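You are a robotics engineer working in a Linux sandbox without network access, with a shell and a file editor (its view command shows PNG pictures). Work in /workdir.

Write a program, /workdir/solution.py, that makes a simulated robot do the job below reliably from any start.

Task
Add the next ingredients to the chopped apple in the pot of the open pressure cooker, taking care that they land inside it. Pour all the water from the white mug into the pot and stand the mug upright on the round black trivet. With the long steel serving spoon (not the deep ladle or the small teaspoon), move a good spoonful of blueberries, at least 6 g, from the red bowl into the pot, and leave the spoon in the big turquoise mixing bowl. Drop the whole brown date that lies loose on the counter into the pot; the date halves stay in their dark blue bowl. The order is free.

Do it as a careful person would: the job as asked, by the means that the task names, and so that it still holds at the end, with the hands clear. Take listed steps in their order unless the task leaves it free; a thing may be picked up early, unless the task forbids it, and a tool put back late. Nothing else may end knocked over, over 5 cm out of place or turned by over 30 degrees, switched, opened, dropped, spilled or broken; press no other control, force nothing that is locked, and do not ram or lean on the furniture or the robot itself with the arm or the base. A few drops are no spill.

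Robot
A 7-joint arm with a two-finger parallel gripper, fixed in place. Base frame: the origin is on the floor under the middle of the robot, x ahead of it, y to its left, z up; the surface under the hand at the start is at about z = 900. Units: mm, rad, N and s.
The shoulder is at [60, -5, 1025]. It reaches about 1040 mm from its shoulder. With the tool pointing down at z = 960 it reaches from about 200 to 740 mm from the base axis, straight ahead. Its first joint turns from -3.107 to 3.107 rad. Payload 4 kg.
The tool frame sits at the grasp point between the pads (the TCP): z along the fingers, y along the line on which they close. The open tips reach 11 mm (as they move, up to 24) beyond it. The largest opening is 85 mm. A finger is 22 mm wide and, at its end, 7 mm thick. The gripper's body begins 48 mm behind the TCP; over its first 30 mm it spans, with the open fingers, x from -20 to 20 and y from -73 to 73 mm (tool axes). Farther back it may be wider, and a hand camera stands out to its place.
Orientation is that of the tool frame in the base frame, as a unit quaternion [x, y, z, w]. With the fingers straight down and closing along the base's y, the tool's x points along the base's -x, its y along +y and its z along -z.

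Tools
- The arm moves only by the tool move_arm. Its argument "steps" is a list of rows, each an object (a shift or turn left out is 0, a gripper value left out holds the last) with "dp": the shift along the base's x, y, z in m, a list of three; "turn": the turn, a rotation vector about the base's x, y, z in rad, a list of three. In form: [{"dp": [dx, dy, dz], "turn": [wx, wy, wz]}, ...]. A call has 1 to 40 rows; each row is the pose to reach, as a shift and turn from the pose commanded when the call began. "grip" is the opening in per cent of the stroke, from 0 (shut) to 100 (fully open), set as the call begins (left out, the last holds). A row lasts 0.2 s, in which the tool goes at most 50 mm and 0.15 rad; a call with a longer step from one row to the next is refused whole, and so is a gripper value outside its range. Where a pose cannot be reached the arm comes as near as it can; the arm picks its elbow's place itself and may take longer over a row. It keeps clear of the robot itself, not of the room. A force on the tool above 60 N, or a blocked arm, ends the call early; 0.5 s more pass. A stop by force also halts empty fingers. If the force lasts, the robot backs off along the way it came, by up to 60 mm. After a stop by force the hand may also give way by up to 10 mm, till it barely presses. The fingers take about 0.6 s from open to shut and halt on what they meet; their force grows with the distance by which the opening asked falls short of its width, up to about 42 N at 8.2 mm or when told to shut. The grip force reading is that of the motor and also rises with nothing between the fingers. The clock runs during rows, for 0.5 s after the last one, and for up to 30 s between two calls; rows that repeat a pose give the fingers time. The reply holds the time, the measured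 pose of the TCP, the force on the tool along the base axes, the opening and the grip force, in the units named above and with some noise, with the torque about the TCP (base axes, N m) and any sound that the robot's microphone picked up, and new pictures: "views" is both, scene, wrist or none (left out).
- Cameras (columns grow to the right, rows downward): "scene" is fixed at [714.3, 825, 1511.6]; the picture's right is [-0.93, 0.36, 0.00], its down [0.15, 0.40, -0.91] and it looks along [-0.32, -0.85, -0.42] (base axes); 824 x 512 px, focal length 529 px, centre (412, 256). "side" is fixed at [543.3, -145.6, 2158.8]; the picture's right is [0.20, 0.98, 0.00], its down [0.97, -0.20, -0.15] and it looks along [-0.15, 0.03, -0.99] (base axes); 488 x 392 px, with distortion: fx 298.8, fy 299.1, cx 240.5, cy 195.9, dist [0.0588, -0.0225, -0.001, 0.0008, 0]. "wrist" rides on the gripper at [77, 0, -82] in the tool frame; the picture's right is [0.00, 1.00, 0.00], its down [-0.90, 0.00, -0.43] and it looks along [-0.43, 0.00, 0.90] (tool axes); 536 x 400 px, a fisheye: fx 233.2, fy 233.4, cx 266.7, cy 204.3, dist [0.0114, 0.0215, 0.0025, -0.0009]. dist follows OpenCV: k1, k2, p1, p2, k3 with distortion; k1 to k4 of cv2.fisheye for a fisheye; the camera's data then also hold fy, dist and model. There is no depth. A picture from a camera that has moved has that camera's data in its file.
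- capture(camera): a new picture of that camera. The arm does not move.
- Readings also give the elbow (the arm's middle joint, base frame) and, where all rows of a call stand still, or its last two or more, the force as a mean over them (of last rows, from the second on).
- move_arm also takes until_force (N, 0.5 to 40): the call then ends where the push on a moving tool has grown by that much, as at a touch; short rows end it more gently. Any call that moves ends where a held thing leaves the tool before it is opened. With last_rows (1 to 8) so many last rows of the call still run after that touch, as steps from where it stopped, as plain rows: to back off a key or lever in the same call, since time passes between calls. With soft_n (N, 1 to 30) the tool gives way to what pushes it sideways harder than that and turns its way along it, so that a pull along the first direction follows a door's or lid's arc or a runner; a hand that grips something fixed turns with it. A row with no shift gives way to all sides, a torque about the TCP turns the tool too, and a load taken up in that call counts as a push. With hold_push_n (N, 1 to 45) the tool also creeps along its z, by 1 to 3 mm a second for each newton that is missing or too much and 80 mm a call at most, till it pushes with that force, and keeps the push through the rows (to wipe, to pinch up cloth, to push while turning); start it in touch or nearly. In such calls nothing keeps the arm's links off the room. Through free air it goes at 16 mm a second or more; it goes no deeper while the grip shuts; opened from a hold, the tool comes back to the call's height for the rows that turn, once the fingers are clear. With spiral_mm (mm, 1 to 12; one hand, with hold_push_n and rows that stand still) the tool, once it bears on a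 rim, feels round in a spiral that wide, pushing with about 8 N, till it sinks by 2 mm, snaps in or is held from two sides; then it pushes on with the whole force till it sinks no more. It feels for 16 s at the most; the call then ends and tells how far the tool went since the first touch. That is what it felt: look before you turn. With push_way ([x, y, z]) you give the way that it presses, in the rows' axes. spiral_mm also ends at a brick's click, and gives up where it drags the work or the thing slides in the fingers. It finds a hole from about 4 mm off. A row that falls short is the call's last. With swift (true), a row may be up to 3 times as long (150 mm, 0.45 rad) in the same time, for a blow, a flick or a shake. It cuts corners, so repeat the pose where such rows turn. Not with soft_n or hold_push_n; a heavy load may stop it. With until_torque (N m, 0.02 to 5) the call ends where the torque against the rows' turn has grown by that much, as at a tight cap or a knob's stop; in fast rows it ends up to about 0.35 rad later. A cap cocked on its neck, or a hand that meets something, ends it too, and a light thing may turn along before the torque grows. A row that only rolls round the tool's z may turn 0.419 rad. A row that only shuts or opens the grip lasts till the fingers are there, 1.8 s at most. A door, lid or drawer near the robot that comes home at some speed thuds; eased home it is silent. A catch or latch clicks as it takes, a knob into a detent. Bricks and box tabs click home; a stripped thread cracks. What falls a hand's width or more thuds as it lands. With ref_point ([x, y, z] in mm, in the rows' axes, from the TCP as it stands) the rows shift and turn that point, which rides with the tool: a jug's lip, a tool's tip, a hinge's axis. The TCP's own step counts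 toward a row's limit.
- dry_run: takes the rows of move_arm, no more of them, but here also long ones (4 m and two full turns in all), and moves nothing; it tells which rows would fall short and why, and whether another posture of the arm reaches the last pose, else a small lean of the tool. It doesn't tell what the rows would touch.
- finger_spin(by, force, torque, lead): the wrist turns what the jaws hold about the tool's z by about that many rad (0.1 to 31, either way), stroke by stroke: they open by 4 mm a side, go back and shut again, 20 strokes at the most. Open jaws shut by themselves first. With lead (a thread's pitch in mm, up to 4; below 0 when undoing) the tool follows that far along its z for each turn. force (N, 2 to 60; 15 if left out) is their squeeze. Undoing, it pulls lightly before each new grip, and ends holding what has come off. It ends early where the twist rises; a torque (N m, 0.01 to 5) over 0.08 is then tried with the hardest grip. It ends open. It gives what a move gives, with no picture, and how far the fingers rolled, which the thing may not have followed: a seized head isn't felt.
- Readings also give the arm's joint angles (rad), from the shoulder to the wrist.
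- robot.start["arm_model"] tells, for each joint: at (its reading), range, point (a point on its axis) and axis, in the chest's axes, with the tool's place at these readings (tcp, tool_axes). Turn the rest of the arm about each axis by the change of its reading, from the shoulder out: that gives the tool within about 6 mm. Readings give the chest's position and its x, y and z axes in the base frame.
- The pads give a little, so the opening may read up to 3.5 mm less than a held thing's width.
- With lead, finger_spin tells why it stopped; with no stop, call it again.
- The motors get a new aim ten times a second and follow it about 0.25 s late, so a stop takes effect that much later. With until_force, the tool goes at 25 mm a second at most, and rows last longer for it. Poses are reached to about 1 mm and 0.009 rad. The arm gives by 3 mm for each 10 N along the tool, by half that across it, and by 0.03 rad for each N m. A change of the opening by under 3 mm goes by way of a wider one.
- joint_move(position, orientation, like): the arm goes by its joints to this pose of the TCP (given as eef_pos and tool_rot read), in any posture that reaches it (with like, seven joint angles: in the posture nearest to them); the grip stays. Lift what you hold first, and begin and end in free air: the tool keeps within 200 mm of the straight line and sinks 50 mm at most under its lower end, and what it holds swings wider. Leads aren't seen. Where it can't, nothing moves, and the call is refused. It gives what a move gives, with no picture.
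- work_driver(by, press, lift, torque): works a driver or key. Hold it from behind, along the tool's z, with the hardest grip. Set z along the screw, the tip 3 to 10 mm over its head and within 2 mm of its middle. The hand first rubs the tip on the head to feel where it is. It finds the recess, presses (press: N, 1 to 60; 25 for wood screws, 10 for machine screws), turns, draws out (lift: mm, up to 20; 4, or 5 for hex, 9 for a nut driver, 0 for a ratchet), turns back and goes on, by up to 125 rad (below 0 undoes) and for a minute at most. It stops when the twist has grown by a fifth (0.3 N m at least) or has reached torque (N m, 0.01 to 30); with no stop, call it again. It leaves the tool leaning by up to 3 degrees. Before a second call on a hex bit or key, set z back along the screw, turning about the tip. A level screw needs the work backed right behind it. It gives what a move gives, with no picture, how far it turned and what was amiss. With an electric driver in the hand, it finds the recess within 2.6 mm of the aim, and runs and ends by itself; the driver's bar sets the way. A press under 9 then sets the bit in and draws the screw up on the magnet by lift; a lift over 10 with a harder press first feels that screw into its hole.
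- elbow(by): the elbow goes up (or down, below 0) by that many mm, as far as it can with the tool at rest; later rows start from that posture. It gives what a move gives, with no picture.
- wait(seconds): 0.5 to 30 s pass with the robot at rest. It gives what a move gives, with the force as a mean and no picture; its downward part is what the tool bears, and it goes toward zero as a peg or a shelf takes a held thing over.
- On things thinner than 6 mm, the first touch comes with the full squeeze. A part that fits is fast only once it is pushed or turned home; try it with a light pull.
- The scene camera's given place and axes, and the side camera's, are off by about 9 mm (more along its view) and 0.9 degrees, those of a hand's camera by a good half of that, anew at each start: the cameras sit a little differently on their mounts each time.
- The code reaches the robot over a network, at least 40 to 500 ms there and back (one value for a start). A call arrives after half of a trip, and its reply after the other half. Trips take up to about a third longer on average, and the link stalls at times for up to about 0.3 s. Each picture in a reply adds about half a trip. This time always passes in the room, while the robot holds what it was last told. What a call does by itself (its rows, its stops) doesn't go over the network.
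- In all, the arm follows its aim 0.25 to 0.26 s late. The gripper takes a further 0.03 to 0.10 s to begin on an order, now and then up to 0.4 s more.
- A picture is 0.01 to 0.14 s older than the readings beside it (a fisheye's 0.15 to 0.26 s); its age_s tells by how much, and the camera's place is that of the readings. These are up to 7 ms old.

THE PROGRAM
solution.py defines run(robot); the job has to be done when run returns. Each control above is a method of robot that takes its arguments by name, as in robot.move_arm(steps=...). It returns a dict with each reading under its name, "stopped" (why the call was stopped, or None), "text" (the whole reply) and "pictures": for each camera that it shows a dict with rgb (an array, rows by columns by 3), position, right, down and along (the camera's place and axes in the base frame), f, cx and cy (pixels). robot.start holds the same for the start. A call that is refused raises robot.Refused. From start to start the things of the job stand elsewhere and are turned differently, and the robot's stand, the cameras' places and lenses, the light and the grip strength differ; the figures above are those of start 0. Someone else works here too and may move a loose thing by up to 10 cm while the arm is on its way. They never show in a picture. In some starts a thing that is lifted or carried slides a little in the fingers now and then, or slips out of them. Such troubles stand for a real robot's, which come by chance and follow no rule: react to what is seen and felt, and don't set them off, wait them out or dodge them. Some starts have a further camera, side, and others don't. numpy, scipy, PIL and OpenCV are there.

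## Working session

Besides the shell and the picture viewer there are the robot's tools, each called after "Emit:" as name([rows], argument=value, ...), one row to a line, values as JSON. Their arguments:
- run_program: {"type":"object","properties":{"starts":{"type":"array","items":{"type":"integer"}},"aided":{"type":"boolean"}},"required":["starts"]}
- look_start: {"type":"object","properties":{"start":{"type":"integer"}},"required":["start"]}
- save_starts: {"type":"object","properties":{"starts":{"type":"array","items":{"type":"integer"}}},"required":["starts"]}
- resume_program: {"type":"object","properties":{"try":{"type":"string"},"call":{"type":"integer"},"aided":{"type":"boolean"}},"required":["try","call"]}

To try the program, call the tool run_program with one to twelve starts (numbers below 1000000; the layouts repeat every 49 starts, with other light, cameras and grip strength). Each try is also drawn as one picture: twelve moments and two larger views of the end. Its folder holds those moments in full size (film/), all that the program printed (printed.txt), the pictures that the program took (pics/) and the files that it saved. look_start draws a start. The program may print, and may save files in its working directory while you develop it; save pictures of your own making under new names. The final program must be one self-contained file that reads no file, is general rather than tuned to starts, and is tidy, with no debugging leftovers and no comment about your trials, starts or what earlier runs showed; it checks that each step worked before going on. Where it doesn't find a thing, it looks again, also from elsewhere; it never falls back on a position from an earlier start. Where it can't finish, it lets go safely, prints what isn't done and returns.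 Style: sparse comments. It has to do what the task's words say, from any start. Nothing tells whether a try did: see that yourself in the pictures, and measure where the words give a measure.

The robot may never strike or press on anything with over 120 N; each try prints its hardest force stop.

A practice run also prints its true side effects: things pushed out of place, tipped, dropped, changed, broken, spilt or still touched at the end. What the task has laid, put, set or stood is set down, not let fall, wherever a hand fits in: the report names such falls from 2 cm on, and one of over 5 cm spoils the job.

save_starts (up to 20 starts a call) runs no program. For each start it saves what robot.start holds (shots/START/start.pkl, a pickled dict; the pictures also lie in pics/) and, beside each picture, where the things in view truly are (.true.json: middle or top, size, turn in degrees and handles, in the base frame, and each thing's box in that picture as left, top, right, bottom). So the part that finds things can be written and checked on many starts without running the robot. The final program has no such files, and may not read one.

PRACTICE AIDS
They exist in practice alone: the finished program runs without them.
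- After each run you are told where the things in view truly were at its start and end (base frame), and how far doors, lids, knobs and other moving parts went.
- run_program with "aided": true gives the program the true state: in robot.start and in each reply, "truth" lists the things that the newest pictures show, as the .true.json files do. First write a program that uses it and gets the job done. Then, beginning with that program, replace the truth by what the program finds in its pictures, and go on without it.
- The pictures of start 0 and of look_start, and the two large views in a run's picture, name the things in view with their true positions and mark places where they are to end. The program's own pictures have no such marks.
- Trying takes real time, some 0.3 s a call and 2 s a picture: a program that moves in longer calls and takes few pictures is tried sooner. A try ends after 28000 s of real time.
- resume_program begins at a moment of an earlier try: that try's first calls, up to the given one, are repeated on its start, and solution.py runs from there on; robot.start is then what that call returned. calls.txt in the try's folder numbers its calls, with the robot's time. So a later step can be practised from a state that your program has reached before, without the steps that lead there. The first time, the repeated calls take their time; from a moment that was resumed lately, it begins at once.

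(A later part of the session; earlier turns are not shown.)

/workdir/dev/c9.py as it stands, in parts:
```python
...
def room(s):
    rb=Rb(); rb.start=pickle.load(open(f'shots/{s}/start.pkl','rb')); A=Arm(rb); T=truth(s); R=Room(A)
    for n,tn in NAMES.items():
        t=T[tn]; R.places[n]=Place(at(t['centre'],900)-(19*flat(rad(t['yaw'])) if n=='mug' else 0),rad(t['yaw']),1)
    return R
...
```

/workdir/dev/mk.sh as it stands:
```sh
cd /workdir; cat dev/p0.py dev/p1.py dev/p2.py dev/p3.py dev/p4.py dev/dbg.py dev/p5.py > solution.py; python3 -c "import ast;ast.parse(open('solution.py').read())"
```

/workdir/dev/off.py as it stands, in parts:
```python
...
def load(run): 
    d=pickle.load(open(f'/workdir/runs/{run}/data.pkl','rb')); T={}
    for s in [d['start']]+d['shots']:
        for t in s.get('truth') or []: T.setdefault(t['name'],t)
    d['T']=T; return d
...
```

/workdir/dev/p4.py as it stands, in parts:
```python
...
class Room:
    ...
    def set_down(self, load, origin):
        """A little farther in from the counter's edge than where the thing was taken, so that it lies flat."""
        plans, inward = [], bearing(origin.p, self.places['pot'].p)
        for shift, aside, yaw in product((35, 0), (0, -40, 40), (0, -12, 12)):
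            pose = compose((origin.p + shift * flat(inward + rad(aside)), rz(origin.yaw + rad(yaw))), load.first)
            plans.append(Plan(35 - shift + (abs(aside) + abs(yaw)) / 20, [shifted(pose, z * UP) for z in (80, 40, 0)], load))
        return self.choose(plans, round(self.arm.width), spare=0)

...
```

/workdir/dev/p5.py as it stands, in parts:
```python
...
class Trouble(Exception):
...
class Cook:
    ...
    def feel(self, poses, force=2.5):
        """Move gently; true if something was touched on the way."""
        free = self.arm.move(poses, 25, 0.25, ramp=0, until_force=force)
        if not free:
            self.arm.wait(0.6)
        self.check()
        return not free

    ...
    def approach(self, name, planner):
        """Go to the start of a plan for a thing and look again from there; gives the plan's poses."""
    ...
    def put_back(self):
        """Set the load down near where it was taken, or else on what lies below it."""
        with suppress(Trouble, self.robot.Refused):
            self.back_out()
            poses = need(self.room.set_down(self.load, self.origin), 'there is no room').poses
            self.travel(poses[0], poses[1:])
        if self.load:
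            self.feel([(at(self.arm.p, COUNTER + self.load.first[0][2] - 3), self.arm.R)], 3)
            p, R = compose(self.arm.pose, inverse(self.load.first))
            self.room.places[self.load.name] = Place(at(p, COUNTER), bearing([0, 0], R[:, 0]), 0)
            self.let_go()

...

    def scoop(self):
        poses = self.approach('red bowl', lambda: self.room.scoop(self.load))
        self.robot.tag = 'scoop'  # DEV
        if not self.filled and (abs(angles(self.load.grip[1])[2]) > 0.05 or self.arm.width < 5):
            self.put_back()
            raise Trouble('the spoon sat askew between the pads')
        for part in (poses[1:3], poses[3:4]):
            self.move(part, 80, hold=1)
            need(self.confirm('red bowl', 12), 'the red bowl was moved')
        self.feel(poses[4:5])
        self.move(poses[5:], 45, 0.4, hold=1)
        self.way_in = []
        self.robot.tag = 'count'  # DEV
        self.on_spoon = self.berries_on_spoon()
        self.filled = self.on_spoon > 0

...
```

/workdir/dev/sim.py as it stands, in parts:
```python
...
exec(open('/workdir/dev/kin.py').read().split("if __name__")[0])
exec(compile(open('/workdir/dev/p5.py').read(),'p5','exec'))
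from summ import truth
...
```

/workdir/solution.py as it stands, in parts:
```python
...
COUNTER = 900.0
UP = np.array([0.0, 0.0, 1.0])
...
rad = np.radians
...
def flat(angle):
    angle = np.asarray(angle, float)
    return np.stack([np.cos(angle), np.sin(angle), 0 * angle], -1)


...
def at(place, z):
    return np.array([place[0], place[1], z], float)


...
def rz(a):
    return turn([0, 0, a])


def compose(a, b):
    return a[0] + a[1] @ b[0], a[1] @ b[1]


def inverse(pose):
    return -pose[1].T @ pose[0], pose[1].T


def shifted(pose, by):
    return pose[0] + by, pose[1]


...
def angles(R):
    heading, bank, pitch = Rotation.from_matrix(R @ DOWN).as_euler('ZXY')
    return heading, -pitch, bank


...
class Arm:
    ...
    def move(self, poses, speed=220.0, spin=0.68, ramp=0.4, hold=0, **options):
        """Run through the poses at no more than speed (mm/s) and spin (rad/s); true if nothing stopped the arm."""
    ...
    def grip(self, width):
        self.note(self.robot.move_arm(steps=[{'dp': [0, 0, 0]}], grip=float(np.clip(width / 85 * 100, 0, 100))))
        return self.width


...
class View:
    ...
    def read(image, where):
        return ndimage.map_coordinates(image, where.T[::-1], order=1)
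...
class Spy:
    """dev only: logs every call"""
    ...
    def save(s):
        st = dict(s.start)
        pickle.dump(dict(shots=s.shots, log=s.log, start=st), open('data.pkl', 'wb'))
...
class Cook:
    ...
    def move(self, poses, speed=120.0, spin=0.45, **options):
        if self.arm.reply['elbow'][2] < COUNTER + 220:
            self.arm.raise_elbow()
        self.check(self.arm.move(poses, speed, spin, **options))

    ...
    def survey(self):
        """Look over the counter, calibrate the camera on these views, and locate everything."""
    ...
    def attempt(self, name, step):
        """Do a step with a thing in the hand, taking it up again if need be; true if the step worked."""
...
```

```bash
cd /workdir; cat dev/p0.py dev/p1.py
```

```text
from collections import namedtuple
from contextlib import suppress
from functools import lru_cache
from itertools import product

import cv2
import numpy as np
from scipy import ndimage
from scipy.optimize import least_squares, minimize
from scipy.spatial.transform import Rotation

COUNTER = 900.0
UP = np.array([0.0, 0.0, 1.0])
DOWN = np.diag([1.0, -1.0, -1.0])
rad = np.radians


# ---------------------------------------------------------------- geometry

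def flat(angle):
    angle = np.asarray(angle, float)
    return np.stack([np.cos(angle), np.sin(angle), 0 * angle], -1)


def wrap(angle):
    return (angle + np.pi) % (2 * np.pi) - np.pi


def at(place, z):
    return np.array([place[0], place[1], z], float)


def gap(a, b):
    return float(np.hypot(a[0] - b[0], a[1] - b[1]))


def bearing(a, b):
    return float(np.arctan2(b[1] - a[1], b[0] - a[0]))


def turn(vector):
    return Rotation.from_rotvec(vector).as_matrix()


def turn_of(matrix):
    return Rotation.from_matrix(matrix).as_rotvec()


def rx(a):
    return turn([a, 0, 0])


def ry(a):
    return turn([0, a, 0])


def rz(a):
    return turn([0, 0, a])


def compose(a, b):
    return a[0] + a[1] @ b[0], a[1] @ b[1]


def inverse(pose):
    return -pose[1].T @ pose[0], pose[1].T


def shifted(pose, by):
    return pose[0] + by, pose[1]


def apart(a, b):
    return np.linalg.norm(a[0] - b[0]) + 100 * np.linalg.norm(turn_of(a[1] @ b[1].T))


def pinned(point, to, R):
    """The pose with these axes that has a point of its own at a place."""
    return to - R @ point, R


def tool(heading, lean, bank=0.0):
    """Tool axes with the camera ahead and the fingers leaning from straight down toward the heading."""
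    return rz(heading) @ rx(bank) @ ry(-lean) @ DOWN


def angles(R):
    heading, bank, pitch = Rotation.from_matrix(R @ DOWN).as_euler('ZXY')
    return heading, -pitch, bank


# ---------------------------------------------------------------- the hand

CAMERA_AT = np.array([77.0, 0.0, -82.0])
CAMERA_AXES = np.array([[0, -0.903, -0.43], [1, 0, 0], [0, -0.43, 0.903]])


def fingertip(width):
    """How far the fingertips reach beyond the TCP."""
    return np.sqrt(57 ** 2 - (min(width, 85) / 2 - 5) ** 2) - 32.5


def hand_boxes(width):
    """Pads, linkages, palm and what lies behind them, as (x0, x1, y0, y1, z0, z1) in the tool frame."""
    w, tip = width / 2, fingertip(width)
    return [(-11, 11, w, w + 8, tip - 38, tip), (-11, 11, -w - 8, -w, tip - 38, tip),
            (-19, 19, w, w + 31, -100, tip - 37), (-19, 19, -w - 31, -w, -100, tip - 37),
            (-20, 20, -64, 64, -100, -57), (-42, 42, -42, 42, -310, -100),
            (-58, -35, -20, 20, -123, -87), (60, 102, -22, 22, -116, -76), (38, 80, -46, 46, -168, -138)]


def box_points(box, step):
    axes = [np.linspace(a, b, int((b - a) / step) + 2) for a, b in np.reshape(box, (3, 2))]
    points = np.stack(np.meshgrid(*axes, indexing='ij'), -1)
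    shell = np.ones(points.shape[:3], bool)
    shell[1:-1, 1:-1, 1:-1] = False
    return points[shell]


@lru_cache
def hand_points(width):
    return np.vstack([box_points(box, 16) for box in hand_boxes(width) + [(-20, 20, -40, 40, -57, -48)]])


# ---------------------------------------------------------------- arm

# Joint angles, their least margin to a limit, how far the wrist is bent down, and the ends of the forearm.
# With too little bend the wrist is near its singularity, and a move by the joints could roll the forearm over.
Posture = namedtuple('Posture', 'q margin bend elbow wrist')


class Arm:
    def __init__(self, robot):
        self.robot = robot
        model, chest = robot.start['arm_model'], np.array(robot.start['chest position'])
        points = np.array(model['point']) + chest
        self.shoulder = at(points[0], points[1][2])
        self.links = np.linalg.norm(np.diff([points[1], points[3], points[5], model['tcp'] + chest], axis=0), axis=1)
        self.limits = np.array(model['range'], float)
        self.limits[1, 0] = -0.65  # leaning back any farther, the elbow would swing out to the side
        self.note(robot.start)

    def note(self, reply):
        self.reply = reply
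        self.p = np.array(reply['eef_pos'], float)
        self.R = Rotation.from_quat(reply['tool_rot']).as_matrix()
        self.width = reply['width']
        return reply

    @property
    def pose(self):
        return self.p, self.R

    def azimuth(self, p):
        return bearing(self.shoulder, p)

    def posture(self, p, R):
        """The arm at a pose with its elbow up, or None if it is out of reach."""
        upper, fore, hand = self.links
        reach = p - hand * R[:, 2] - self.shoulder
        d = np.linalg.norm(reach)
        if not abs(upper - fore) + 1 < d < upper + fore - 8:
            return None
        q4 = np.arccos((d * d - upper ** 2 - fore ** 2) / (2 * upper * fore))
        q1 = self.azimuth(p) + wrap(np.arctan2(reach[1], reach[0]) - self.azimuth(p))
        q2 = np.arccos(reach[2] / d) - np.arctan2(fore * np.sin(q4), upper + fore * np.cos(q4))
        wrist = (rz(q1) @ ry(q2 + q4)).T @ R @ rz(np.pi)
        q5, q6, q7 = Rotation.from_matrix(wrist).as_euler('ZYZ')
        if abs(q5) > np.pi / 2 and q6 < 0.45:
            q5, q6, q7 = wrap(q5 + np.pi), -q6, wrap(q7 + np.pi)
        q = np.array([q1, q2, 0, q4, -q5, q6, -q7])
        margin = np.minimum(q - self.limits[:, 0], self.limits[:, 1] - q).min()
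        elbow = self.shoulder + upper * (np.sin(q2) * flat(q1) + np.cos(q2) * UP)
        return Posture(q, margin, q6 * np.cos(q5), elbow, self.shoulder + reach)

    def jump(self, p, R):
        """Go by the joints, which also puts the elbow back up; failing that by rows, or into any posture."""
        goal = {'position': list(map(float, p)), 'orientation': Rotation.from_matrix(R).as_quat().tolist()}
        posture = self.posture(p, R)
        if posture.bend > 0.2:
            with suppress(self.robot.Refused):
                return not self.note(self.robot.joint_move(like=posture.q.tolist(), **goal))['stopped']
        way = self.arc(self.pose, (p, R))
        return self.move(way) if self.reaches(way) else not self.note(self.robot.joint_move(**goal))['stopped']

    def hops(self, poses):
        """Those of the poses that are needed for moves by the joints to stay near the way."""
        kept = poses[:1]
        for pose, after in zip(poses, poses[1:]):
            if max(abs(self.posture(*after).q - self.posture(*kept[-1]).q) / [1.0, 0.5, 1, 0.5, 0.6, 0.5, 1.2]) > 1:
                kept.append(pose)
        return kept[1:] + poses[-1:]

    def raise_elbow(self):
        posture = self.posture(*self.pose)
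        if posture and self.reply['elbow'][2] < posture.elbow[2] - 20:
            self.note(self.robot.elbow(by=300))

    def arc(self, start, end):
        """Poses on a way round the robot's base that does not wind the wrist through its stop."""
        def polar(p, R):
            heading, lean, bank = angles(R)
            a = self.azimuth(p)
            return np.array([a, gap(self.shoulder, p), p[2], wrap(heading - a), lean, bank])
        a, b = polar(*start), polar(*end)
        n = int(max(abs(b - a) / [0.1, 50, 50, 0.25, 0.25, 0.25])) + 1
        return [(at(self.shoulder + r * flat(az), z), tool(az + heading, lean, bank))
                for az, r, z, heading, lean, bank in np.linspace(a, b, n + 1)[1:]]

    def rows(self, poses, origin):
        return [{'dp': ((p - origin[0]) / 1000).tolist(), 'turn': turn_of(R @ origin[1].T).tolist()} for p, R in poses]

    def reaches(self, poses):
        poses = poses[::-(len(poses) // 40 + 1)][::-1]
        return 'fall short' not in self.robot.dry_run(steps=self.rows(poses, self.pose))['text']

    def move(self, poses, speed=220.0, spin=0.68, ramp=0.4, hold=0, **options):
        """Run through the poses at no more than speed (mm/s) and spin (rad/s); true if nothing stopped the arm."""
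        poses = [(self.p, self.R)] + [(np.asarray(p, float), R) for p, R in poses]
        turns = [turn_of(b[1] @ a[1].T) for a, b in zip(poses, poses[1:])]
        spans = [max(np.linalg.norm(b[0] - a[0]) / speed, np.linalg.norm(w) / spin, 1e-4)
                 for a, b, w in zip(poses, poses[1:], turns)]
        clock = np.r_[0, np.cumsum(spans)]
        n = int(np.ceil((clock[-1] + ramp) / 0.2))
        pace = np.minimum(1, np.minimum(np.arange(n) + 0.5, n - 0.5 - np.arange(n)) * 0.2 / max(ramp, 1e-6))
        way = []
        for t in np.cumsum(pace) / pace.sum() * clock[-1]:
            i = min(np.searchsorted(clock, t, 'right') - 1, len(spans) - 1)
            f = (t - clock[i]) / spans[i]
            way.append((poses[i][0] + f * (poses[i + 1][0] - poses[i][0]), turn(f * turns[i]) @ poses[i][1]))
        way += way[-1:] * hold
        origin = poses[0]
        for i in range(0, len(way), 40):
            reply = self.note(self.robot.move_arm(steps=self.rows(way[i:i + 40], origin), **options))
            if reply['stopped'] or 'out of reach' in reply['text']:
                return False
            origin = way[i:i + 40][-1]
        return True

    def wait(self, seconds):
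        return self.note(self.robot.wait(seconds=seconds))

    def weigh(self):
        return -self.wait(2.0)['mean force'][2]

    def grip(self, width):
        self.note(self.robot.move_arm(steps=[{'dp': [0, 0, 0]}], grip=float(np.clip(width / 85 * 100, 0, 100))))
        return self.width
```

```bash
cd /workdir; cat dev/p2.py dev/p3.py dev/dbg.py
```

```text
# ---------------------------------------------------------------- pictures

WOOD = np.array([130.0, 85.0, 52.0])


def tone(rgb, name):
    """How much each pixel has a kind of colour, from 0 to 1."""
    def above(value, low, high):
        return np.clip((value - low) / (high - low), 0, 1)
    r, g, b = np.moveaxis(np.log((cv2.GaussianBlur(rgb, (0, 0), 0.7) + 6) / (WOOD + 6)), -1, 0).astype(np.float32)
    light, red, blue = 0.4 * r + 0.6 * g, r - g, b - g
    grey = above(0.8 * blue - red, 0.18, 0.48)
    plain = grey * above(red, -1.1, -0.7) * above(blue, -0.15, 0.1)
    dark = above(-light, 0.45, 0.95)
    black = above(-light, 0.2, 0.9) * above(-red, -0.2, 0.0)
    return {
        'foreign': lambda: np.maximum.reduce([grey, above(red, 0.12, 0.32), dark, above(-red, 0.15, 0.3), above(-blue, 0.25, 0.5)]),
        'white': lambda: plain * above(light, -0.35, 0.25),
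        'steel': lambda: np.maximum(plain, above(-light, 0.7, 1.1) * above(-red, -0.15, 0.0)),
        'iron': lambda: plain * above(-light, -0.25, 0.1),
        'black': lambda: black,
        'light': lambda: 1 - black,
        'red': lambda: above(red, 0.5, 1.0),
        'teal': lambda: above(-red, 0.8, 1.3) * above(blue, -0.2, 0.05),
        'brown': lambda: above(red, -0.08, 0.15) * above(-red, -1.3, -1.0) * above(red - light, 0.15, 0.75),
        'apple': lambda: above(-blue, -0.2, -0.05) * above(light, -0.3, 0.1) * above(-red, 0.05, 0.2),
    }[name]().astype(np.float32)


class View:
    """One picture with its camera. mount is the camera's turn (rad) and shift (mm) on its mount, in its own axes."""

    def __init__(self, picture, mount, width=85.0, held=()):
        self.picture, self.mount = picture, mount
        self.given = np.column_stack([picture['right'], picture['down'], picture['along']])
        self.focal = np.array([picture['f'], picture.get('fy', picture['f'])])
        self.centre = np.array([picture['cx'], picture['cy']])
        self.k = np.r_[1, picture['dist']][::-1]
        self.rgb = picture['rgb'].astype(np.float32)
        self.open = self.unblocked(width, held)
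        self.tones = {}
        self.balance()

    def pose(self):
        return self.picture['position'] + self.given @ self.mount[3:], self.given @ turn(self.mount[:3])

    def lens(self, c):
        r = np.hypot(c[..., 0], c[..., 1]) + 1e-9
        theta = np.arctan2(r, c[..., 2])
        return c[..., :2] * (theta * np.polyval(self.k, theta ** 2) / r)[..., None] * self.focal + self.centre

    def project(self, points):
        origin, axes = self.pose()
        return self.lens((points - origin) @ axes)

    def on_plane(self, pixels, z):
        xy = (np.asarray(pixels, float) - self.centre) / self.focal
        r = np.hypot(xy[..., 0], xy[..., 1]) + 1e-9
        theta = r
        for _ in range(8):
            theta = r / np.polyval(self.k, theta ** 2)
        origin, axes = self.pose()
        ray = np.concatenate([xy * (np.sin(theta) / r)[..., None], np.cos(theta)[..., None]], -1) @ axes.T
        return origin + ray * ((z - origin[2]) / np.minimum(ray[..., 2], -1e-3))[..., None]

    def unblocked(self, width, held):
        """Pixels that show the room and not the hand, what it holds or the lens's dark edge."""
        mask = np.zeros(self.rgb.shape[:2], np.uint8)
        cv2.circle(mask, tuple(int(c) for c in self.centre), int(1.1 * self.focal[0]), 1, -1)
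        for points in [box_points(box, 12) for box in hand_boxes(width)[:5]] + list(held):
            pixels = self.lens((points - CAMERA_AT) @ CAMERA_AXES)
            cv2.fillConvexPoly(mask, cv2.convexHull(np.clip(pixels, -999, 999).astype(np.int32)), 0)
        return cv2.erode(mask, np.ones((19, 19), np.uint8)).astype(np.float32)

    def balance(self):
        """Scale the colours so that the counter's wood has the same colour in every picture."""
        r, g, b = np.moveaxis(cv2.GaussianBlur(self.rgb, (0, 0), 1.5) + 2, -1, 0)
        wood = (self.open > 0) & (r > 1.15 * g) & (r < 2.1 * g) & (g > 1.12 * b) & (g < 2.4 * b) & (r > 40)
        if wood.sum() > 500:
            self.rgb *= (WOOD / np.median(self.rgb[wood], axis=0)).astype(np.float32)

    def tone(self, name):
        if name not in self.tones:
            self.tones[name] = tone(self.rgb, name)
        return self.tones[name]

    def sample(self, image, points):
        pixels = self.project(points).astype(np.float32)
        return cv2.remap(image, pixels[..., 0], pixels[..., 1], cv2.INTER_LINEAR)


def grid(centre, half, step, z):
    a = np.arange(-round(half / step), round(half / step) + 1) * step
    x, y = np.meshgrid(centre[0] + a, centre[1] + a, indexing='ij')
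    return np.dstack([x, y, np.full_like(x, z)])


def peak_offset(score, i, j):
    def vertex(a, b, c):
        return 0.5 * (a - c) / min(a - 2 * b + c, -1e-9)
    return np.array([vertex(*score[i - 1:i + 2, j]), vertex(*score[i, j - 1:j + 2])])


def calibrate(views, mount):
    """Fit the mount so that the counter's grain lies at the same place in all views; gives how many patches agree."""
    step, half = 1.5, 22
    middle = np.mean([v.picture['position'] for v in views], axis=0)
    points = grid(middle, 640, step, COUNTER)
    for reach in (14, 3):
        maps = []
        for v in views:
            steep = np.hypot(*(points - v.pose()[0]).T[:2]).T < 1.2 * (v.pose()[0][2] - COUNTER)
            good = v.sample(v.open * (v.tone('foreign') < 0.6), points) * steep > 0.99
            good = cv2.erode(good.astype(np.uint8), np.ones((7, 7), np.uint8)).astype(np.float32)
            grey = v.sample(np.log(v.rgb[..., 0] + v.rgb[..., 1] + 10), points) * good
            fine, broad = (cv2.GaussianBlur(grey, (0, 0), s) / (cv2.GaussianBlur(good, (0, 0), s) + 1e-6) for s in (1.3, 6))
            maps.append(((fine - broad) * good, cv2.blur(good, (2 * half + 1,) * 2)))
        pairs = []
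        for a in range(len(views)):
            for b in range(a):
                pixels = []
                edge = half + reach
                for i, j in np.argwhere(np.minimum(maps[a][1], maps[b][1])[edge:-edge:30, edge:-edge:30] > 0.9) * 30 + edge:
                    score = cv2.matchTemplate(maps[b][0][i - edge:i + edge + 1, j - edge:j + edge + 1],
                                              maps[a][0][i - half:i + half + 1, j - half:j + half + 1], cv2.TM_CCOEFF_NORMED)
                    m, n = np.unravel_index(score.argmax(), score.shape)
                    if score[m, n] > 0.45 and 0 < m < 2 * reach and 0 < n < 2 * reach:
                        shift = (np.array([m, n]) - reach + peak_offset(score, m, n)) * step
                        pixels.append([views[a].project(points[i, j]), views[b].project(points[i, j] + at(shift, 0))])
                if pixels:
                    pairs.append((views[a], views[b], np.array(pixels)))

        def misfit(x):
            mount[:] = x
            errors = [(a.on_plane(px[:, 0], COUNTER) - b.on_plane(px[:, 1], COUNTER))[:, :2].ravel() for a, b, px in pairs]
            return np.concatenate(errors + [x / [0.02, 0.02, 0.02, 10, 10, 10]])
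        for scale in (3.0, 0.6):
            fit = least_squares(misfit, mount.copy(), loss='cauchy', f_scale=scale, x_scale=[0.003] * 3 + [1] * 3)
            mount[:] = fit.x
    return int((np.abs(fit.fun) < 1).sum()) // 2


# ---------------------------------------------------------------- the things: sizes in mm, heights above the counter

MUG_RADIUS, MUG_HEIGHT, TRIVET_HEIGHT, POT_HEIGHT, APPLE_HEIGHT, SPOON_TIP = 39.0, 95.0, 18.0, 225.0, 155.0, 134.0


def spoon_half_width(s):
    handle = np.interp(s, [-134, -129, -100, -37, 35, 48, 56], [3, 8.5, 9, 6.5, 4, 5, 10], 0, 0)
    bowl = 28.1 * np.sqrt(np.clip(1 - ((s - 89) / np.where(s < 89, 37.5, 45)) ** 2, 0, 1))
    return np.maximum(handle, bowl)


def spoon_height(s):
    return np.interp(s, [-134, -100, -70, 0, 35, 55], [1, 2, 5, 16.5, 21, 19.5])


def outline(x, y, z):
    """Points of a closed, counter-clockwise outline and their outward normals."""
    points = np.column_stack(np.broadcast_arrays(x, y, z)).astype(float)
    along = np.roll(points, -1, 0) - np.roll(points, 1, 0)
    normals = np.cross(along, UP)
    return points, normals / np.linalg.norm(normals, axis=1, keepdims=True)


def oval(a, b, z, n=72):
    t = np.arange(n) * 2 * np.pi / n
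    return outline(a * np.cos(t), b * np.sin(t), z)


def spoon_outline(first=-SPOON_TIP, inset=0.0):
    s = np.r_[-134, -132, np.arange(-128, 50, 6), 89 + np.cos(np.linspace(2.7, 0.1, 22)) * np.linspace(37.5, 45, 22)]
    s = s[s >= first]
    w, z = spoon_half_width(s), spoon_height(s)
    points, normals = outline(np.r_[s, s[::-1]], np.r_[-w, w[::-1]], np.r_[z, z[::-1]])
    return points - inset * normals, normals


def ring(inner, outer, stretch=1.0):
    return lambda x, y: (np.hypot(x / stretch, y) >= inner) & (np.hypot(x / stretch, y) <= outer)


def spoon_part(first, last):
    return lambda x, y: (np.abs(y) < spoon_half_width(x)) & (x >= first) & (x <= last)


def spoon_border(x, y):
    def within(margin):
        return (np.abs(y) < spoon_half_width(x * SPOON_TIP / (SPOON_TIP + margin)) + margin) & (np.abs(x) < SPOON_TIP + margin)
    return within(14) & ~within(4)


# height and size of the top, turns to try, (colour, weight, area) of its look, colour inside its edge, that edge, least score
Shape = namedtuple('Shape', 'z size turns areas edge_tone edge least')
SHAPES = {
    'mug': Shape(MUG_HEIGHT, 52, [0], [('white', 1, ring(32, 39)), ('steel', 0.3, ring(0, 25)), ('white', -0.3, ring(0, 20)),
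                                       ('white', -0.8, ring(42, 50))], 'white', oval(39.3, 39.3, MUG_HEIGHT), 0.45),
    'date': Shape(10, 38, rad(np.arange(0, 180, 15)), [('brown', 1, ring(0, 11.5, 1.75)), ('brown', -0.7, ring(15, 21, 1.6)),
                                                       ('foreign', -1, ring(15, 21, 1.6))], 'brown', oval(21.5, 12.3, 10, 36), 0.3),
    'spoon': Shape(14, 150, rad(np.arange(0, 360, 4)), [('steel', 0.55, spoon_part(-134, 50)), ('steel', 0.45, spoon_part(50, 134)),
                                                        ('foreign', -1, spoon_border)], 'steel', spoon_outline(), 0.45),
    'trivet': Shape(15, 106, [0], [('iron', 0.8, ring(82, 90)), ('iron', 0.3, ring(0, 80)), ('iron', -1, ring(94, 104))],
                    'iron', oval(89.5, 89.5, 15), 0.45),
    'red bowl': Shape(54, 100, [0], [('red', 1, ring(72, 86)), ('red', -0.5, ring(0, 30)), ('red', -0.7, ring(90, 99))],
                      'red', oval(87, 87, 54), 0.5),
    'mixing bowl': Shape(85, 120, [0], [('teal', 1, ring(70, 104)), ('teal', -0.7, ring(108, 118))], 'teal', oval(105, 105, 85), 0.5),
    'pot': Shape(POT_HEIGHT, 118, [0], [('black', 1, ring(102, 116)), ('black', -0.7, ring(0, 98)), ('apple', 0.5, ring(0, 85))],
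                 'light', oval(99, 99, POT_HEIGHT), 0.35),
}
Place = namedtuple('Place', 'p yaw score')


def tone_maps(views, names, points):
    """Colours at the points, averaged over the views that show them, steep views counting most."""
    total, weight = 0, 0
    for v in views:
        ray = v.pose()[0] - points
        layers = v.sample(np.dstack([v.open] + [v.tone(n) for n in names]), points)
        w = (layers[..., :1] > 0.99) * (ray[..., 2:] ** 2 / (ray ** 2).sum(-1, keepdims=True)) ** 2
        total, weight = total + w * layers[..., 1:], weight + w
    return (total / (weight + 1e-6)).astype(np.float32), weight[..., 0]


def search(views, name, centre, reach, least=None):
    """The best match of a thing's look within reach of the centre and standing at its height, or None."""
    shape = SHAPES[name]
    step = 3.0 if reach > 300 else 2.0
    points = grid(centre, reach + shape.size, step, centre[2] + shape.z)
    names = sorted({area[0] for area in shape.areas})
    maps = tone_maps(views, names, points)[0]
    local = grid([0, 0], shape.size, step, 0)
    n = len(local) // 2
    points = points[n:-n, n:-n]
    far = np.hypot(points[..., 0] - centre[0], points[..., 1] - centre[1]) > reach
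    best = Place(None, 0, -1)
    for yaw in shape.turns:
        x, y, _ = np.moveaxis(local @ rz(yaw), -1, 0)
        pattern = np.zeros(x.shape + (len(names),), np.float32)
        for colour, weight, area in shape.areas:
            pattern[..., names.index(colour)] += weight * area(x, y) / area(x, y).sum()
        score = cv2.matchTemplate(maps.reshape(maps.shape[:2] + (-1,)), pattern, cv2.TM_CCORR) - far
        if score.max() > best.score:
            best = Place(at(points[np.unravel_index(score.argmax(), score.shape)], centre[2]), yaw, float(score.max()))
    return best if best.score >= (least or shape.least) else None


def edge_score(view, colour, points, normals, blur):
    """How much stronger a colour is just inside an outline than just outside it."""
    pixels = view.project(points)
    across = view.project(points + normals) - pixels
    across *= blur / (np.linalg.norm(across, axis=1, keepdims=True) + 1e-9)

    def read(image, where):
        return ndimage.map_coordinates(image, where.T[::-1], order=1)
    seen = read(view.open, pixels)
    step = read(view.tone(colour), pixels - across) - read(view.tone(colour), pixels + across)
    return (step * seen).sum() / max(seen.sum(), 0.4 * len(seen))


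def contrast(view, image, points, normals, blur):
    """How clear an edge of any colour lies along each of several outlines."""
    pixels = view.project(points)
    across = view.project(points + normals) - pixels
    across *= blur / np.linalg.norm(across, axis=-1, keepdims=True)
    inner, outer = (cv2.remap(image, (pixels + side * across).astype(np.float32), None, cv2.INTER_LINEAR) for side in (-1, 1))
    return np.tanh(np.linalg.norm(inner - outer, axis=-1)).mean(-1)


def climb(score, steps, blurs=(4.0, 1.8)):
    x = np.zeros(len(steps))
    for blur in blurs:
        simplex = x + np.vstack([np.zeros(len(x)), np.diag(steps) * blur / 4])
        result = minimize(lambda x: -score(x, blur), x, method='Nelder-Mead',
                          options={'initial_simplex': simplex, 'xatol': 0.02, 'fatol': 1e-4, 'maxfev': 300})
        x = result.x
    return x, -result.fun


def refine(view, name, place):
    """Move a thing's outline onto its edge in the picture."""
    shape = SHAPES[name]
    points, normals = shape.edge
    turning = len(shape.turns) > 1

    def pose(x):
        return place.p + at(x, 0), place.yaw + (x[2] / shape.size if turning else 0)

    def score(x, blur):
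        p, yaw = pose(x)
        R = rz(yaw)
        return edge_score(view, shape.edge_tone, p + points @ R.T, normals @ R.T, blur)
    x, best = climb(score, [3.0] * (2 + turning))
    return Place(*pose(x), best)


def best_bearing(views, colour, place, inside, outside):
    """The turn about a place that brings the inside points onto a colour and the outside points off it."""
    yaws = rad(np.arange(0, 360, 2))
    turns = Rotation.from_rotvec(np.outer(yaws, UP)).as_matrix()
    score = 0
    for sign, points in ((1, inside), (-1, outside)):
        maps, weight = tone_maps(views, [colour], place.p + np.einsum('aij,nj->ani', turns, points))
        seen = weight > 0
        score = score + sign * (maps[..., 0] * seen).sum(1) / np.maximum(seen.sum(1), 0.3 * len(points))
    score = ndimage.uniform_filter1d(score, 3, mode='wrap')
    return place._replace(yaw=yaws[score.argmax()])


def mug_handle(views, mug):
    x, z = np.array([46, 52, 58, 64, 69, 72]), np.array([84, 85, 84, 79, 70, 58])

    def strips(*offsets):
        return np.vstack([np.column_stack([x, 0 * x + y, z]) for y in offsets])
    return best_bearing(views, 'white', mug, strips(-4, 0, 4), strips(-14, -11, 11, 14))


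def cooker_lid(views, pot):
    def disc(*radii):
        y, z, _ = np.vstack([oval(r, r, 0, 36)[0] for r in radii]).T
        return np.column_stack([140 + 0.17 * z, y, 328 + z])
    return best_bearing(views, 'white', pot, disc(40, 80, 100, 112), disc(132, 145))


def share(view, colour, centre, radius):
    """The share of a level disc that has a colour, so far as the picture shows the disc."""
    points = grid(centre, radius, 2.0, centre[2])
    seen = view.sample(view.open, points) * (np.linalg.norm(points - centre, axis=-1) < radius)
    return float((view.sample(view.tone(colour), points) * seen).sum() / max(seen.sum(), 1))


def count_berries(view, spoon):
    """How many berries show in the bowl of a spoon with this pose. Their mirror images in the steel are darker."""
    points = grid([91, 0], 45, 0.5, 17)
    s, y, _ = np.moveaxis(points, -1, 0)
    rgb = cv2.GaussianBlur(view.sample(view.rgb, spoon[0] + points @ spoon[1].T), (0, 0), 1.2)
    r, g, b = np.moveaxis(rgb + 6, -1, 0)
    purple = np.clip((np.sqrt(r * b) / g - 1.1) / 0.15, 0, 1) * np.clip(rgb.mean(-1) / 20 - 1, 0, 1)
    purple = cv2.GaussianBlur(purple * ((np.abs(y) < spoon_half_width(s) - 3) & (s > 58) & (s < 132)), (0, 0), 4)
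    count = 0
    while purple.max() > 0.25:
        cv2.circle(purple, cv2.minMaxLoc(purple)[3], 16, 0, -1)
        count += 1
    return count


import pickle, time
class Spy:
    """dev only: logs every call"""
    def __init__(s, robot):
        s._r = robot; s.start = robot.start; s.Refused = robot.Refused; s.log = []; s.shots = []; s.tag = ''; s.last = robot.start
        s.truth = {}
        for t in robot.start.get('truth') or []: s.truth[t['name']] = t
    def __getattr__(s, name):
        def call(**kw):
            try: r = getattr(s._r, name)(**kw)
            except s.Refused as e: s.say('REFUSED', name, e); raise
            for t in r.get('truth') or []: s.truth[t['name']] = t
            if 'eef_pos' in r: s.last = r
            s.log.append((name, s.tag, kw, {k: v for k, v in r.items() if k not in ('pictures', 'truth')}))
            for c, pic in (r.get('pictures') or {}).items():
                s.shots.append(dict(pic, cam=c, tag=s.tag, call=len(s.log), eef=s.last['eef_pos'], quat=s.last['tool_rot'], width=s.last['width'], truth=r.get('truth')))
            if name == 'dry_run': s.say('  dry', r['text'])
            if name not in ('capture', 'dry_run'):
                extra = [l for l in r['text'].split('\n') if l.split(':')[0] not in ('time_s','eef_pos','tool_rot','wrist_force','moment','width','finger_force','joint angles','elbow','chest position','chest axes','mean force',"joints allow a turn about the tool's z of")]
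                h, l, b = np.degrees(angles(Rotation.from_quat(r['tool_rot']).as_matrix()))
                s.say('  #%d %s t%.0f p%s h%.0f l%.0f b%.0f F%s M%s w%s f%s q%s %s' % (len(s.log), name[:4], r['time_s'], r['eef_pos'], h, l, b, r['wrist_force'], r['moment'], r['width'], r['finger_force'], np.round(r['joint angles'], 1).tolist(), ' | '.join(extra)))
            return r
        return call
    def say(s, *a):
        with open('log.txt', 'a') as f: print(*a, file=f)
    def save(s):
        st = dict(s.start)
        pickle.dump(dict(shots=s.shots, log=s.log, start=st), open('data.pkl', 'wb'))
    def seen(s, name, place):
        tn = {'spoon': 'serving spoon', 'red bowl': 'blueberry bowl', 'pot': 'inner pot'}.get(name, name); t = s.truth.get(tn); e = ''
        if t:
            c = at(t['centre'], 0) - (19 * flat(rad(t['yaw'])) if name == 'mug' else 0)
            e = 'err %s dyaw %.0f' % ((place.p - c)[:2].round(1), np.degrees(wrap(place.yaw - rad(t['yaw']))))
        s.say('SEEN', s.tag, name, place.p.round(1), 'yaw %.0f score %.2f' % (np.degrees(place.yaw), place.score), e)
    def note(s, cook):
        if cook.load: s.shots[-1].update(grip=tuple(cook.load.grip), load=cook.load.name)
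        s.shots[-1]['mount'] = cook.mount.copy(); s.shots[-1]['places'] = {n: tuple(p) for n, p in cook.room.places.items()}
    def held(s, old, new, pose, score):
        slide = np.linalg.norm(load_points(new) - load_points(old), axis=1).max()
        t = s.truth.get({'spoon': 'serving spoon'}.get(old.name, old.name)); e = ''
        for load in (old, new):
            p, R = compose(pose, inverse(load.grip)); c = p + R @ ([19, 0, 47.5] if load.name == 'mug' else [0, 0, 10.8])
            if t: e += ' | %s dtilt %.0f' % ((np.array(t['centre']) - c).round(0), t['tilt'] - np.degrees(np.arccos(R[2, 2])))
        s.shots[-1]['fit'] = tuple(new.grip)
        s.say('HELD', s.tag, old.name, 'score %.2f slide %.1f' % (score, slide), e)
```

```bash
cd /workdir; cp dev/p4.py dev/old/p4_0325.py; cp dev/p5.py dev/old/p5_0325.py
python3 - <<'E'
import re
p='dev/p4.py'; s=open(p).read()
s=s.replace('''        """A little farther in from the counter's edge than where the thing was taken, so that it lies flat."""''','''        """Level, and a little farther in from the counter's edge than where the thing was taken."""''')
s=s.replace("rz(origin.yaw + rad(yaw))), load.first)","rz(origin.yaw + rad(yaw))), load.grip)")
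open(p,'w').write(s)
p='dev/p5.py'; s=open(p).read()
s=s.replace('''            self.feel([(at(self.arm.p, COUNTER + self.load.first[0][2] - 3), self.arm.R)], 3)
            p, R = compose(self.arm.pose, inverse(self.load.first))
''','''            self.feel([(at(self.arm.p, COUNTER + self.load.first[0][2] - 3), self.arm.R)], 3)
            p, R = compose(self.arm.pose, inverse(self.load.grip))
''')
s=s.replace('''    def scoop(self):
        poses = self.approach('red bowl', lambda: self.room.scoop(self.load))
        self.robot.tag = 'scoop'  # DEV
        if not self.filled and (abs(angles(self.load.grip[1])[2]) > 0.05 or self.arm.width < 5):
            self.put_back()
            raise Trouble('the spoon sat askew between the pads')
''','''    def check_spoon(self):
        """An empty spoon that sits rolled between the pads is put back, for it would turn over in the berries."""
        if not self.filled and (abs(angles(self.load.grip[1])[2]) > 0.05 or self.arm.width < 5):
            self.put_back()
            raise Trouble('the spoon sat askew between the pads')

    def scoop(self):
        self.check_spoon()
        poses = self.approach('red bowl', lambda: self.room.scoop(self.load))
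        self.robot.tag = 'scoop'  # DEV
        self.check_spoon()
''')
open(p,'w').write(s)
E
diff dev/old/p4_0325.py dev/p4.py; diff dev/old/p5_0325.py dev/p5.py; tail -30 solution.py; ls runs | tail -20; cat runs/020*/printed.txt | tail; grep -n "" runs/020*/calls.txt | head -5
```

```text
179c179
<         """A little farther in from the counter's edge than where the thing was taken, so that it lies flat."""
---
>         """Level, and a little farther in from the counter's edge than where the thing was taken."""
182c182
<             pose = compose((origin.p + shift * flat(inward + rad(aside)), rz(origin.yaw + rad(yaw))), load.first)
---
>             pose = compose((origin.p + shift * flat(inward + rad(aside)), rz(origin.yaw + rad(yaw))), load.grip)
229c229
<             p, R = compose(self.arm.pose, inverse(self.load.first))
---
>             p, R = compose(self.arm.pose, inverse(self.load.grip))
262,264c262,263
<     def scoop(self):
<         poses = self.approach('red bowl', lambda: self.room.scoop(self.load))
<         self.robot.tag = 'scoop'  # DEV
---
>     def check_spoon(self):
>         """An empty spoon that sits rolled between the pads is put back, for it would turn over in the berries."""
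267a267,272
> 
>     def scoop(self):
>         self.check_spoon()
>         poses = self.approach('red bowl', lambda: self.room.scoop(self.load))
>         self.robot.tag = 'scoop'  # DEV
>         self.check_spoon()

def run(robot):
    robot = Spy(robot)  # DEV
    cook = Cook(robot)
    jobs = {'date': [(cook.drop_date, 'drop the date into the pot')],
            'spoon': [(cook.spoon_berries, 'spoon blueberries into the pot'), (cook.lay_spoon, 'leave the spoon in the mixing bowl')],
            'mug': [(cook.pour_water, 'pour the water into the pot'), (cook.stand_mug, 'stand the mug on the trivet')]}
    try:
        cook.survey()
        for name, steps in 2 * list(jobs.items()):
            while steps and cook.attempt(name, steps[0][0]):
                steps.pop(0)
            if cook.load:
                cook.put_back()
        cook.back_out()
    except (Trouble, robot.Refused) as trouble:
        print('Trouble:', trouble)
    finally: robot.save()  # DEV
    left = [what for steps in jobs.values() for _, what in steps]
    print('Not done: ' + '; '.join(left) if left else 'All done.')


def run(robot):
    robot = Spy(robot)
    cook = Cook(robot)
    try:
        cook.arm.move([shifted(cook.arm.pose, 100 * UP)])
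        cook.survey()
        print(cook.attempt('spoon', cook.spoon_berries), cook.attempt('spoon', cook.lay_spoon))
    finally: robot.save()
015_start12
016_start12
016_start23
016_start6
017_start1
017_start10
017_start11
017_start13
017_start2
017_start5
018_start10
018_start13
018_start2
019_start16
019_start2
019_start22
019_start27
019_start37
019_start6
020_start27
Trouble: the spoon sat askew between the pads
Trouble: the spoon sat askew between the pads
True True
1:1 8.8 s joint_move
2:2 9.9 s wait
3:3 10.1 s capture
4:4 12.1 s joint_move
5:5 13.3 s wait
```

```bash
cd /workdir; wc -l runs/020_start27/calls.txt; head -3 runs/020_start27/log.txt | cut -c1-200; grep -n "1:1 \|^[0-9]*:1 " runs/020_start27/calls.txt; awk 'NR>=55 && NR<=75' runs/020_start27/calls.txt; grep -n "TROUBLE" runs/019_start27/log.txt | head
```

```text
289 runs/020_start27/calls.txt
  #1 move t162 p[299.6, -366.9, 1075.5] h103 l29 b-0 F[0.4, 0.2, -0.4] M[0.01, 0.0, 0.01] w34.0 f0.1 q[-1.2, 0.7, -0.3, 0.9, -0.0, 2.0, 2.7] out of reach, approached as far as the arm can: row 4 (row 
  #2 join t171 p[260.4, 346.2, 1249.9] h60 l20 b0 F[0.0, -0.2, 0.1] M[0.0, -0.01, -0.02] w34.0 f0.2 q[0.9, -0.0, -0.2, 1.3, -0.0, 1.5, 0.0] 
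  #3 wait t172 p[260.4, 346.2, 1249.9] h60 l20 b0 F[-0.3, 0.7, -0.1] M[0.01, -0.03, -0.02] w34.0 f0.1 q[0.9, -0.0, -0.2, 1.3, -0.0, 1.5, 0.0] 
55 124.4 s move_arm
56 124.5 s capture
57 127.2 s move_arm
58 128.3 s move_arm
59 131.4 s move_arm
60 131.5 s capture
61 132.6 s move_arm
62 134.7 s joint_move
63 136.4 s joint_move
64 137.8 s move_arm
65 138.0 s capture
66 143.4 s joint_move
67 147.5 s joint_move
68 150.9 s joint_move
69 152.3 s joint_move
70 153.9 s move_arm
71 154.1 s capture
72 156.4 s move_arm
73 156.6 s capture
74 156.8 s capture
75 157.7 s move_arm
73:TROUBLE the spoon was moved
110:TROUBLE the spoon slipped out
137:TROUBLE it found no way there; nothing moved
163:TROUBLE it found no way there; nothing moved
190:TROUBLE it found no way there; nothing moved
262:TROUBLE the spoon was not found
277:TROUBLE it found no way there; nothing moved
306:TROUBLE it found no way there; nothing moved
330:TROUBLE it found no way there; nothing moved
358:TROUBLE it found no way there; nothing moved
```

```bash
cd /workdir; sed -n 72,84p runs/020_start27/calls.txt; sh dev/mk.sh; cat >> solution.py <<'E'


def run(robot):
    robot = Spy(robot)
    cook = Cook(robot)
    try:
        cook.arm.move([shifted(cook.arm.pose, 100 * UP)])
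        cook.survey()
        print(cook.attempt('spoon', cook.spoon_berries), cook.attempt('spoon', cook.lay_spoon))
    finally: robot.save()
E
```

```text
72 156.4 s move_arm
73 156.6 s capture
74 156.8 s capture
75 157.7 s move_arm
76 159.6 s move_arm
77 160.4 s move_arm
78 162.3 s move_arm
79 171.0 s joint_move
80 172.1 s wait
81 172.3 s capture
82 174.5 s joint_move
83 175.7 s wait
84 175.8 s capture
```

Emit:
resume_program(try="019_start27", call=77, aided=true)

```text
start 27: the program ran to its end; ended at 444 s after 151 calls; force stops 0; side effects: none; picture: runs/021_start27/film.png
truly, at the start (base frame, mm): mug middle [422.0, -568.0, 947.0], turned 180.0 degrees; inner pot middle [782.0, -150.0, 1056.0], turned -57.0 degrees; trivet middle [390.0, -30.0, 909.0], turned -90.0 degrees; serving spoon middle [300.0, -364.0, 911.0], turned 113.0 degrees; blueberry bowl middle [480.0, 190.0, 928.0], turned -90.0 degrees; mixing bowl middle [280.0, 140.0, 943.0], turned -90.0 degrees; date middle [225.0, -33.0, 910.0], turned -41.0 degrees; pressure key middle [659.0, -186.0, 1053.0], slid to -0.0 (shut 0.0, open 2.0); steam key middle [659.0, -186.0, 1032.0], slid to -0.0 (shut 0.0, open 2.0); stop key middle [659.0, -186.0, 1004.0], slid to -0.0 (shut 0.0, open 2.0); spatula middle [567.0, -35.0, 927.0], turned 64.0 degrees; apple piece middle [715.0, -126.0, 1047.0], turned -58.0 degrees; apple piece middle [717.0, -178.0, 1040.0], turned 76.0 degrees; apple piece middle [722.0, -144.0, 1025.0], turned -108.0 degrees; apple piece middle [735.0, -176.0, 1057.0], turned 129.0 degrees; minutes dial middle [669.0, -225.0, 976.0], turned to 0.0 degrees (shut 0.0, open 270.0)
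truly, at the end (base frame, mm): mug middle [422.0, -568.0, 947.0], turned 180.0 degrees; inner pot middle [782.0, -150.0, 1056.0], turned -57.0 degrees; trivet middle [390.0, -30.0, 909.0], turned -90.0 degrees; serving spoon middle [274.0, -421.0, 911.0], turned 134.0 degrees; blueberry bowl middle [480.0, 190.0, 928.0], turned -90.0 degrees; mixing bowl middle [280.0, 140.0, 943.0], turned -90.0 degrees; date middle [819.0, -144.0, 1055.0], turned 75.0 degrees; dial middle [550.0, -570.0, 948.0], turned to 0.0 degrees (shut 0.0, open 355.0); kitchen timer middle [550.0, -570.0, 917.0], turned -80.0 degrees; cinnamon jar lid middle [710.0, -485.0, 994.0], turned -70.0 degrees; cinnamon jar middle [710.0, -485.0, 950.0], turned -70.0 degrees; teaspoon middle [700.0, -620.0, 907.0], turned 82.0 degrees; ladle middle [620.0, -850.0, 944.0], turned 94.0 degrees; wooden spoon middle [505.0, -830.0, 908.0], turned 88.0 degrees; simmer key middle [701.0, -249.0, 1053.0], slid to -0.0 (shut 0.0, open 2.0); warm key middle [701.0, -249.0, 1032.0], slid to -0.0 (shut 0.0, open 2.0)
truly, parts that move: pressure key slides from 0 (shut) to 2 (open) mm: -0 at the start, -0 to -0 on the way, -0 at the end; steam key slides from 0 (shut) to 2 (open) mm: -0 at the start, -0 to -0 on the way, -0 at the end; stop key slides from 0 (shut) to 2 (open) mm: -0 at the start, -0 to -0 on the way, -0 at the end; minutes dial turns from 0 (shut) to 270 (open) degrees: 0 at the start, 0 to 0 on the way, 0 at the end; dial turns from 0 (shut) to 355 (open) degrees: 0 at the start, 0 to 0 on the way, 0 at the end; simmer key slides from 0 (shut) to 2 (open) mm: -0 at the start, -0 to -0 on the way, -0 at the end; warm key slides from 0 (shut) to 2 (open) mm: -0 at the start, -0 to -0 on the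 way, -0 at the end; start key slides from 0 (shut) to 2 (open) mm: -0 at the start, -0 to -0 on the way, -0 at the end
Trouble: the spoon sat askew between the pads
Trouble: the spoon was moved
Trouble: there is no room at the spoon
Trouble: there is no room at the spoon
Trouble: there is no room at the spoon
Trouble: there is no room at the spoon
Trouble: there is no room at the spoon
Trouble: there is no room at the spoon
Trouble: there is no room at the spoon
Trouble: there is no room at the spoon
False False
```

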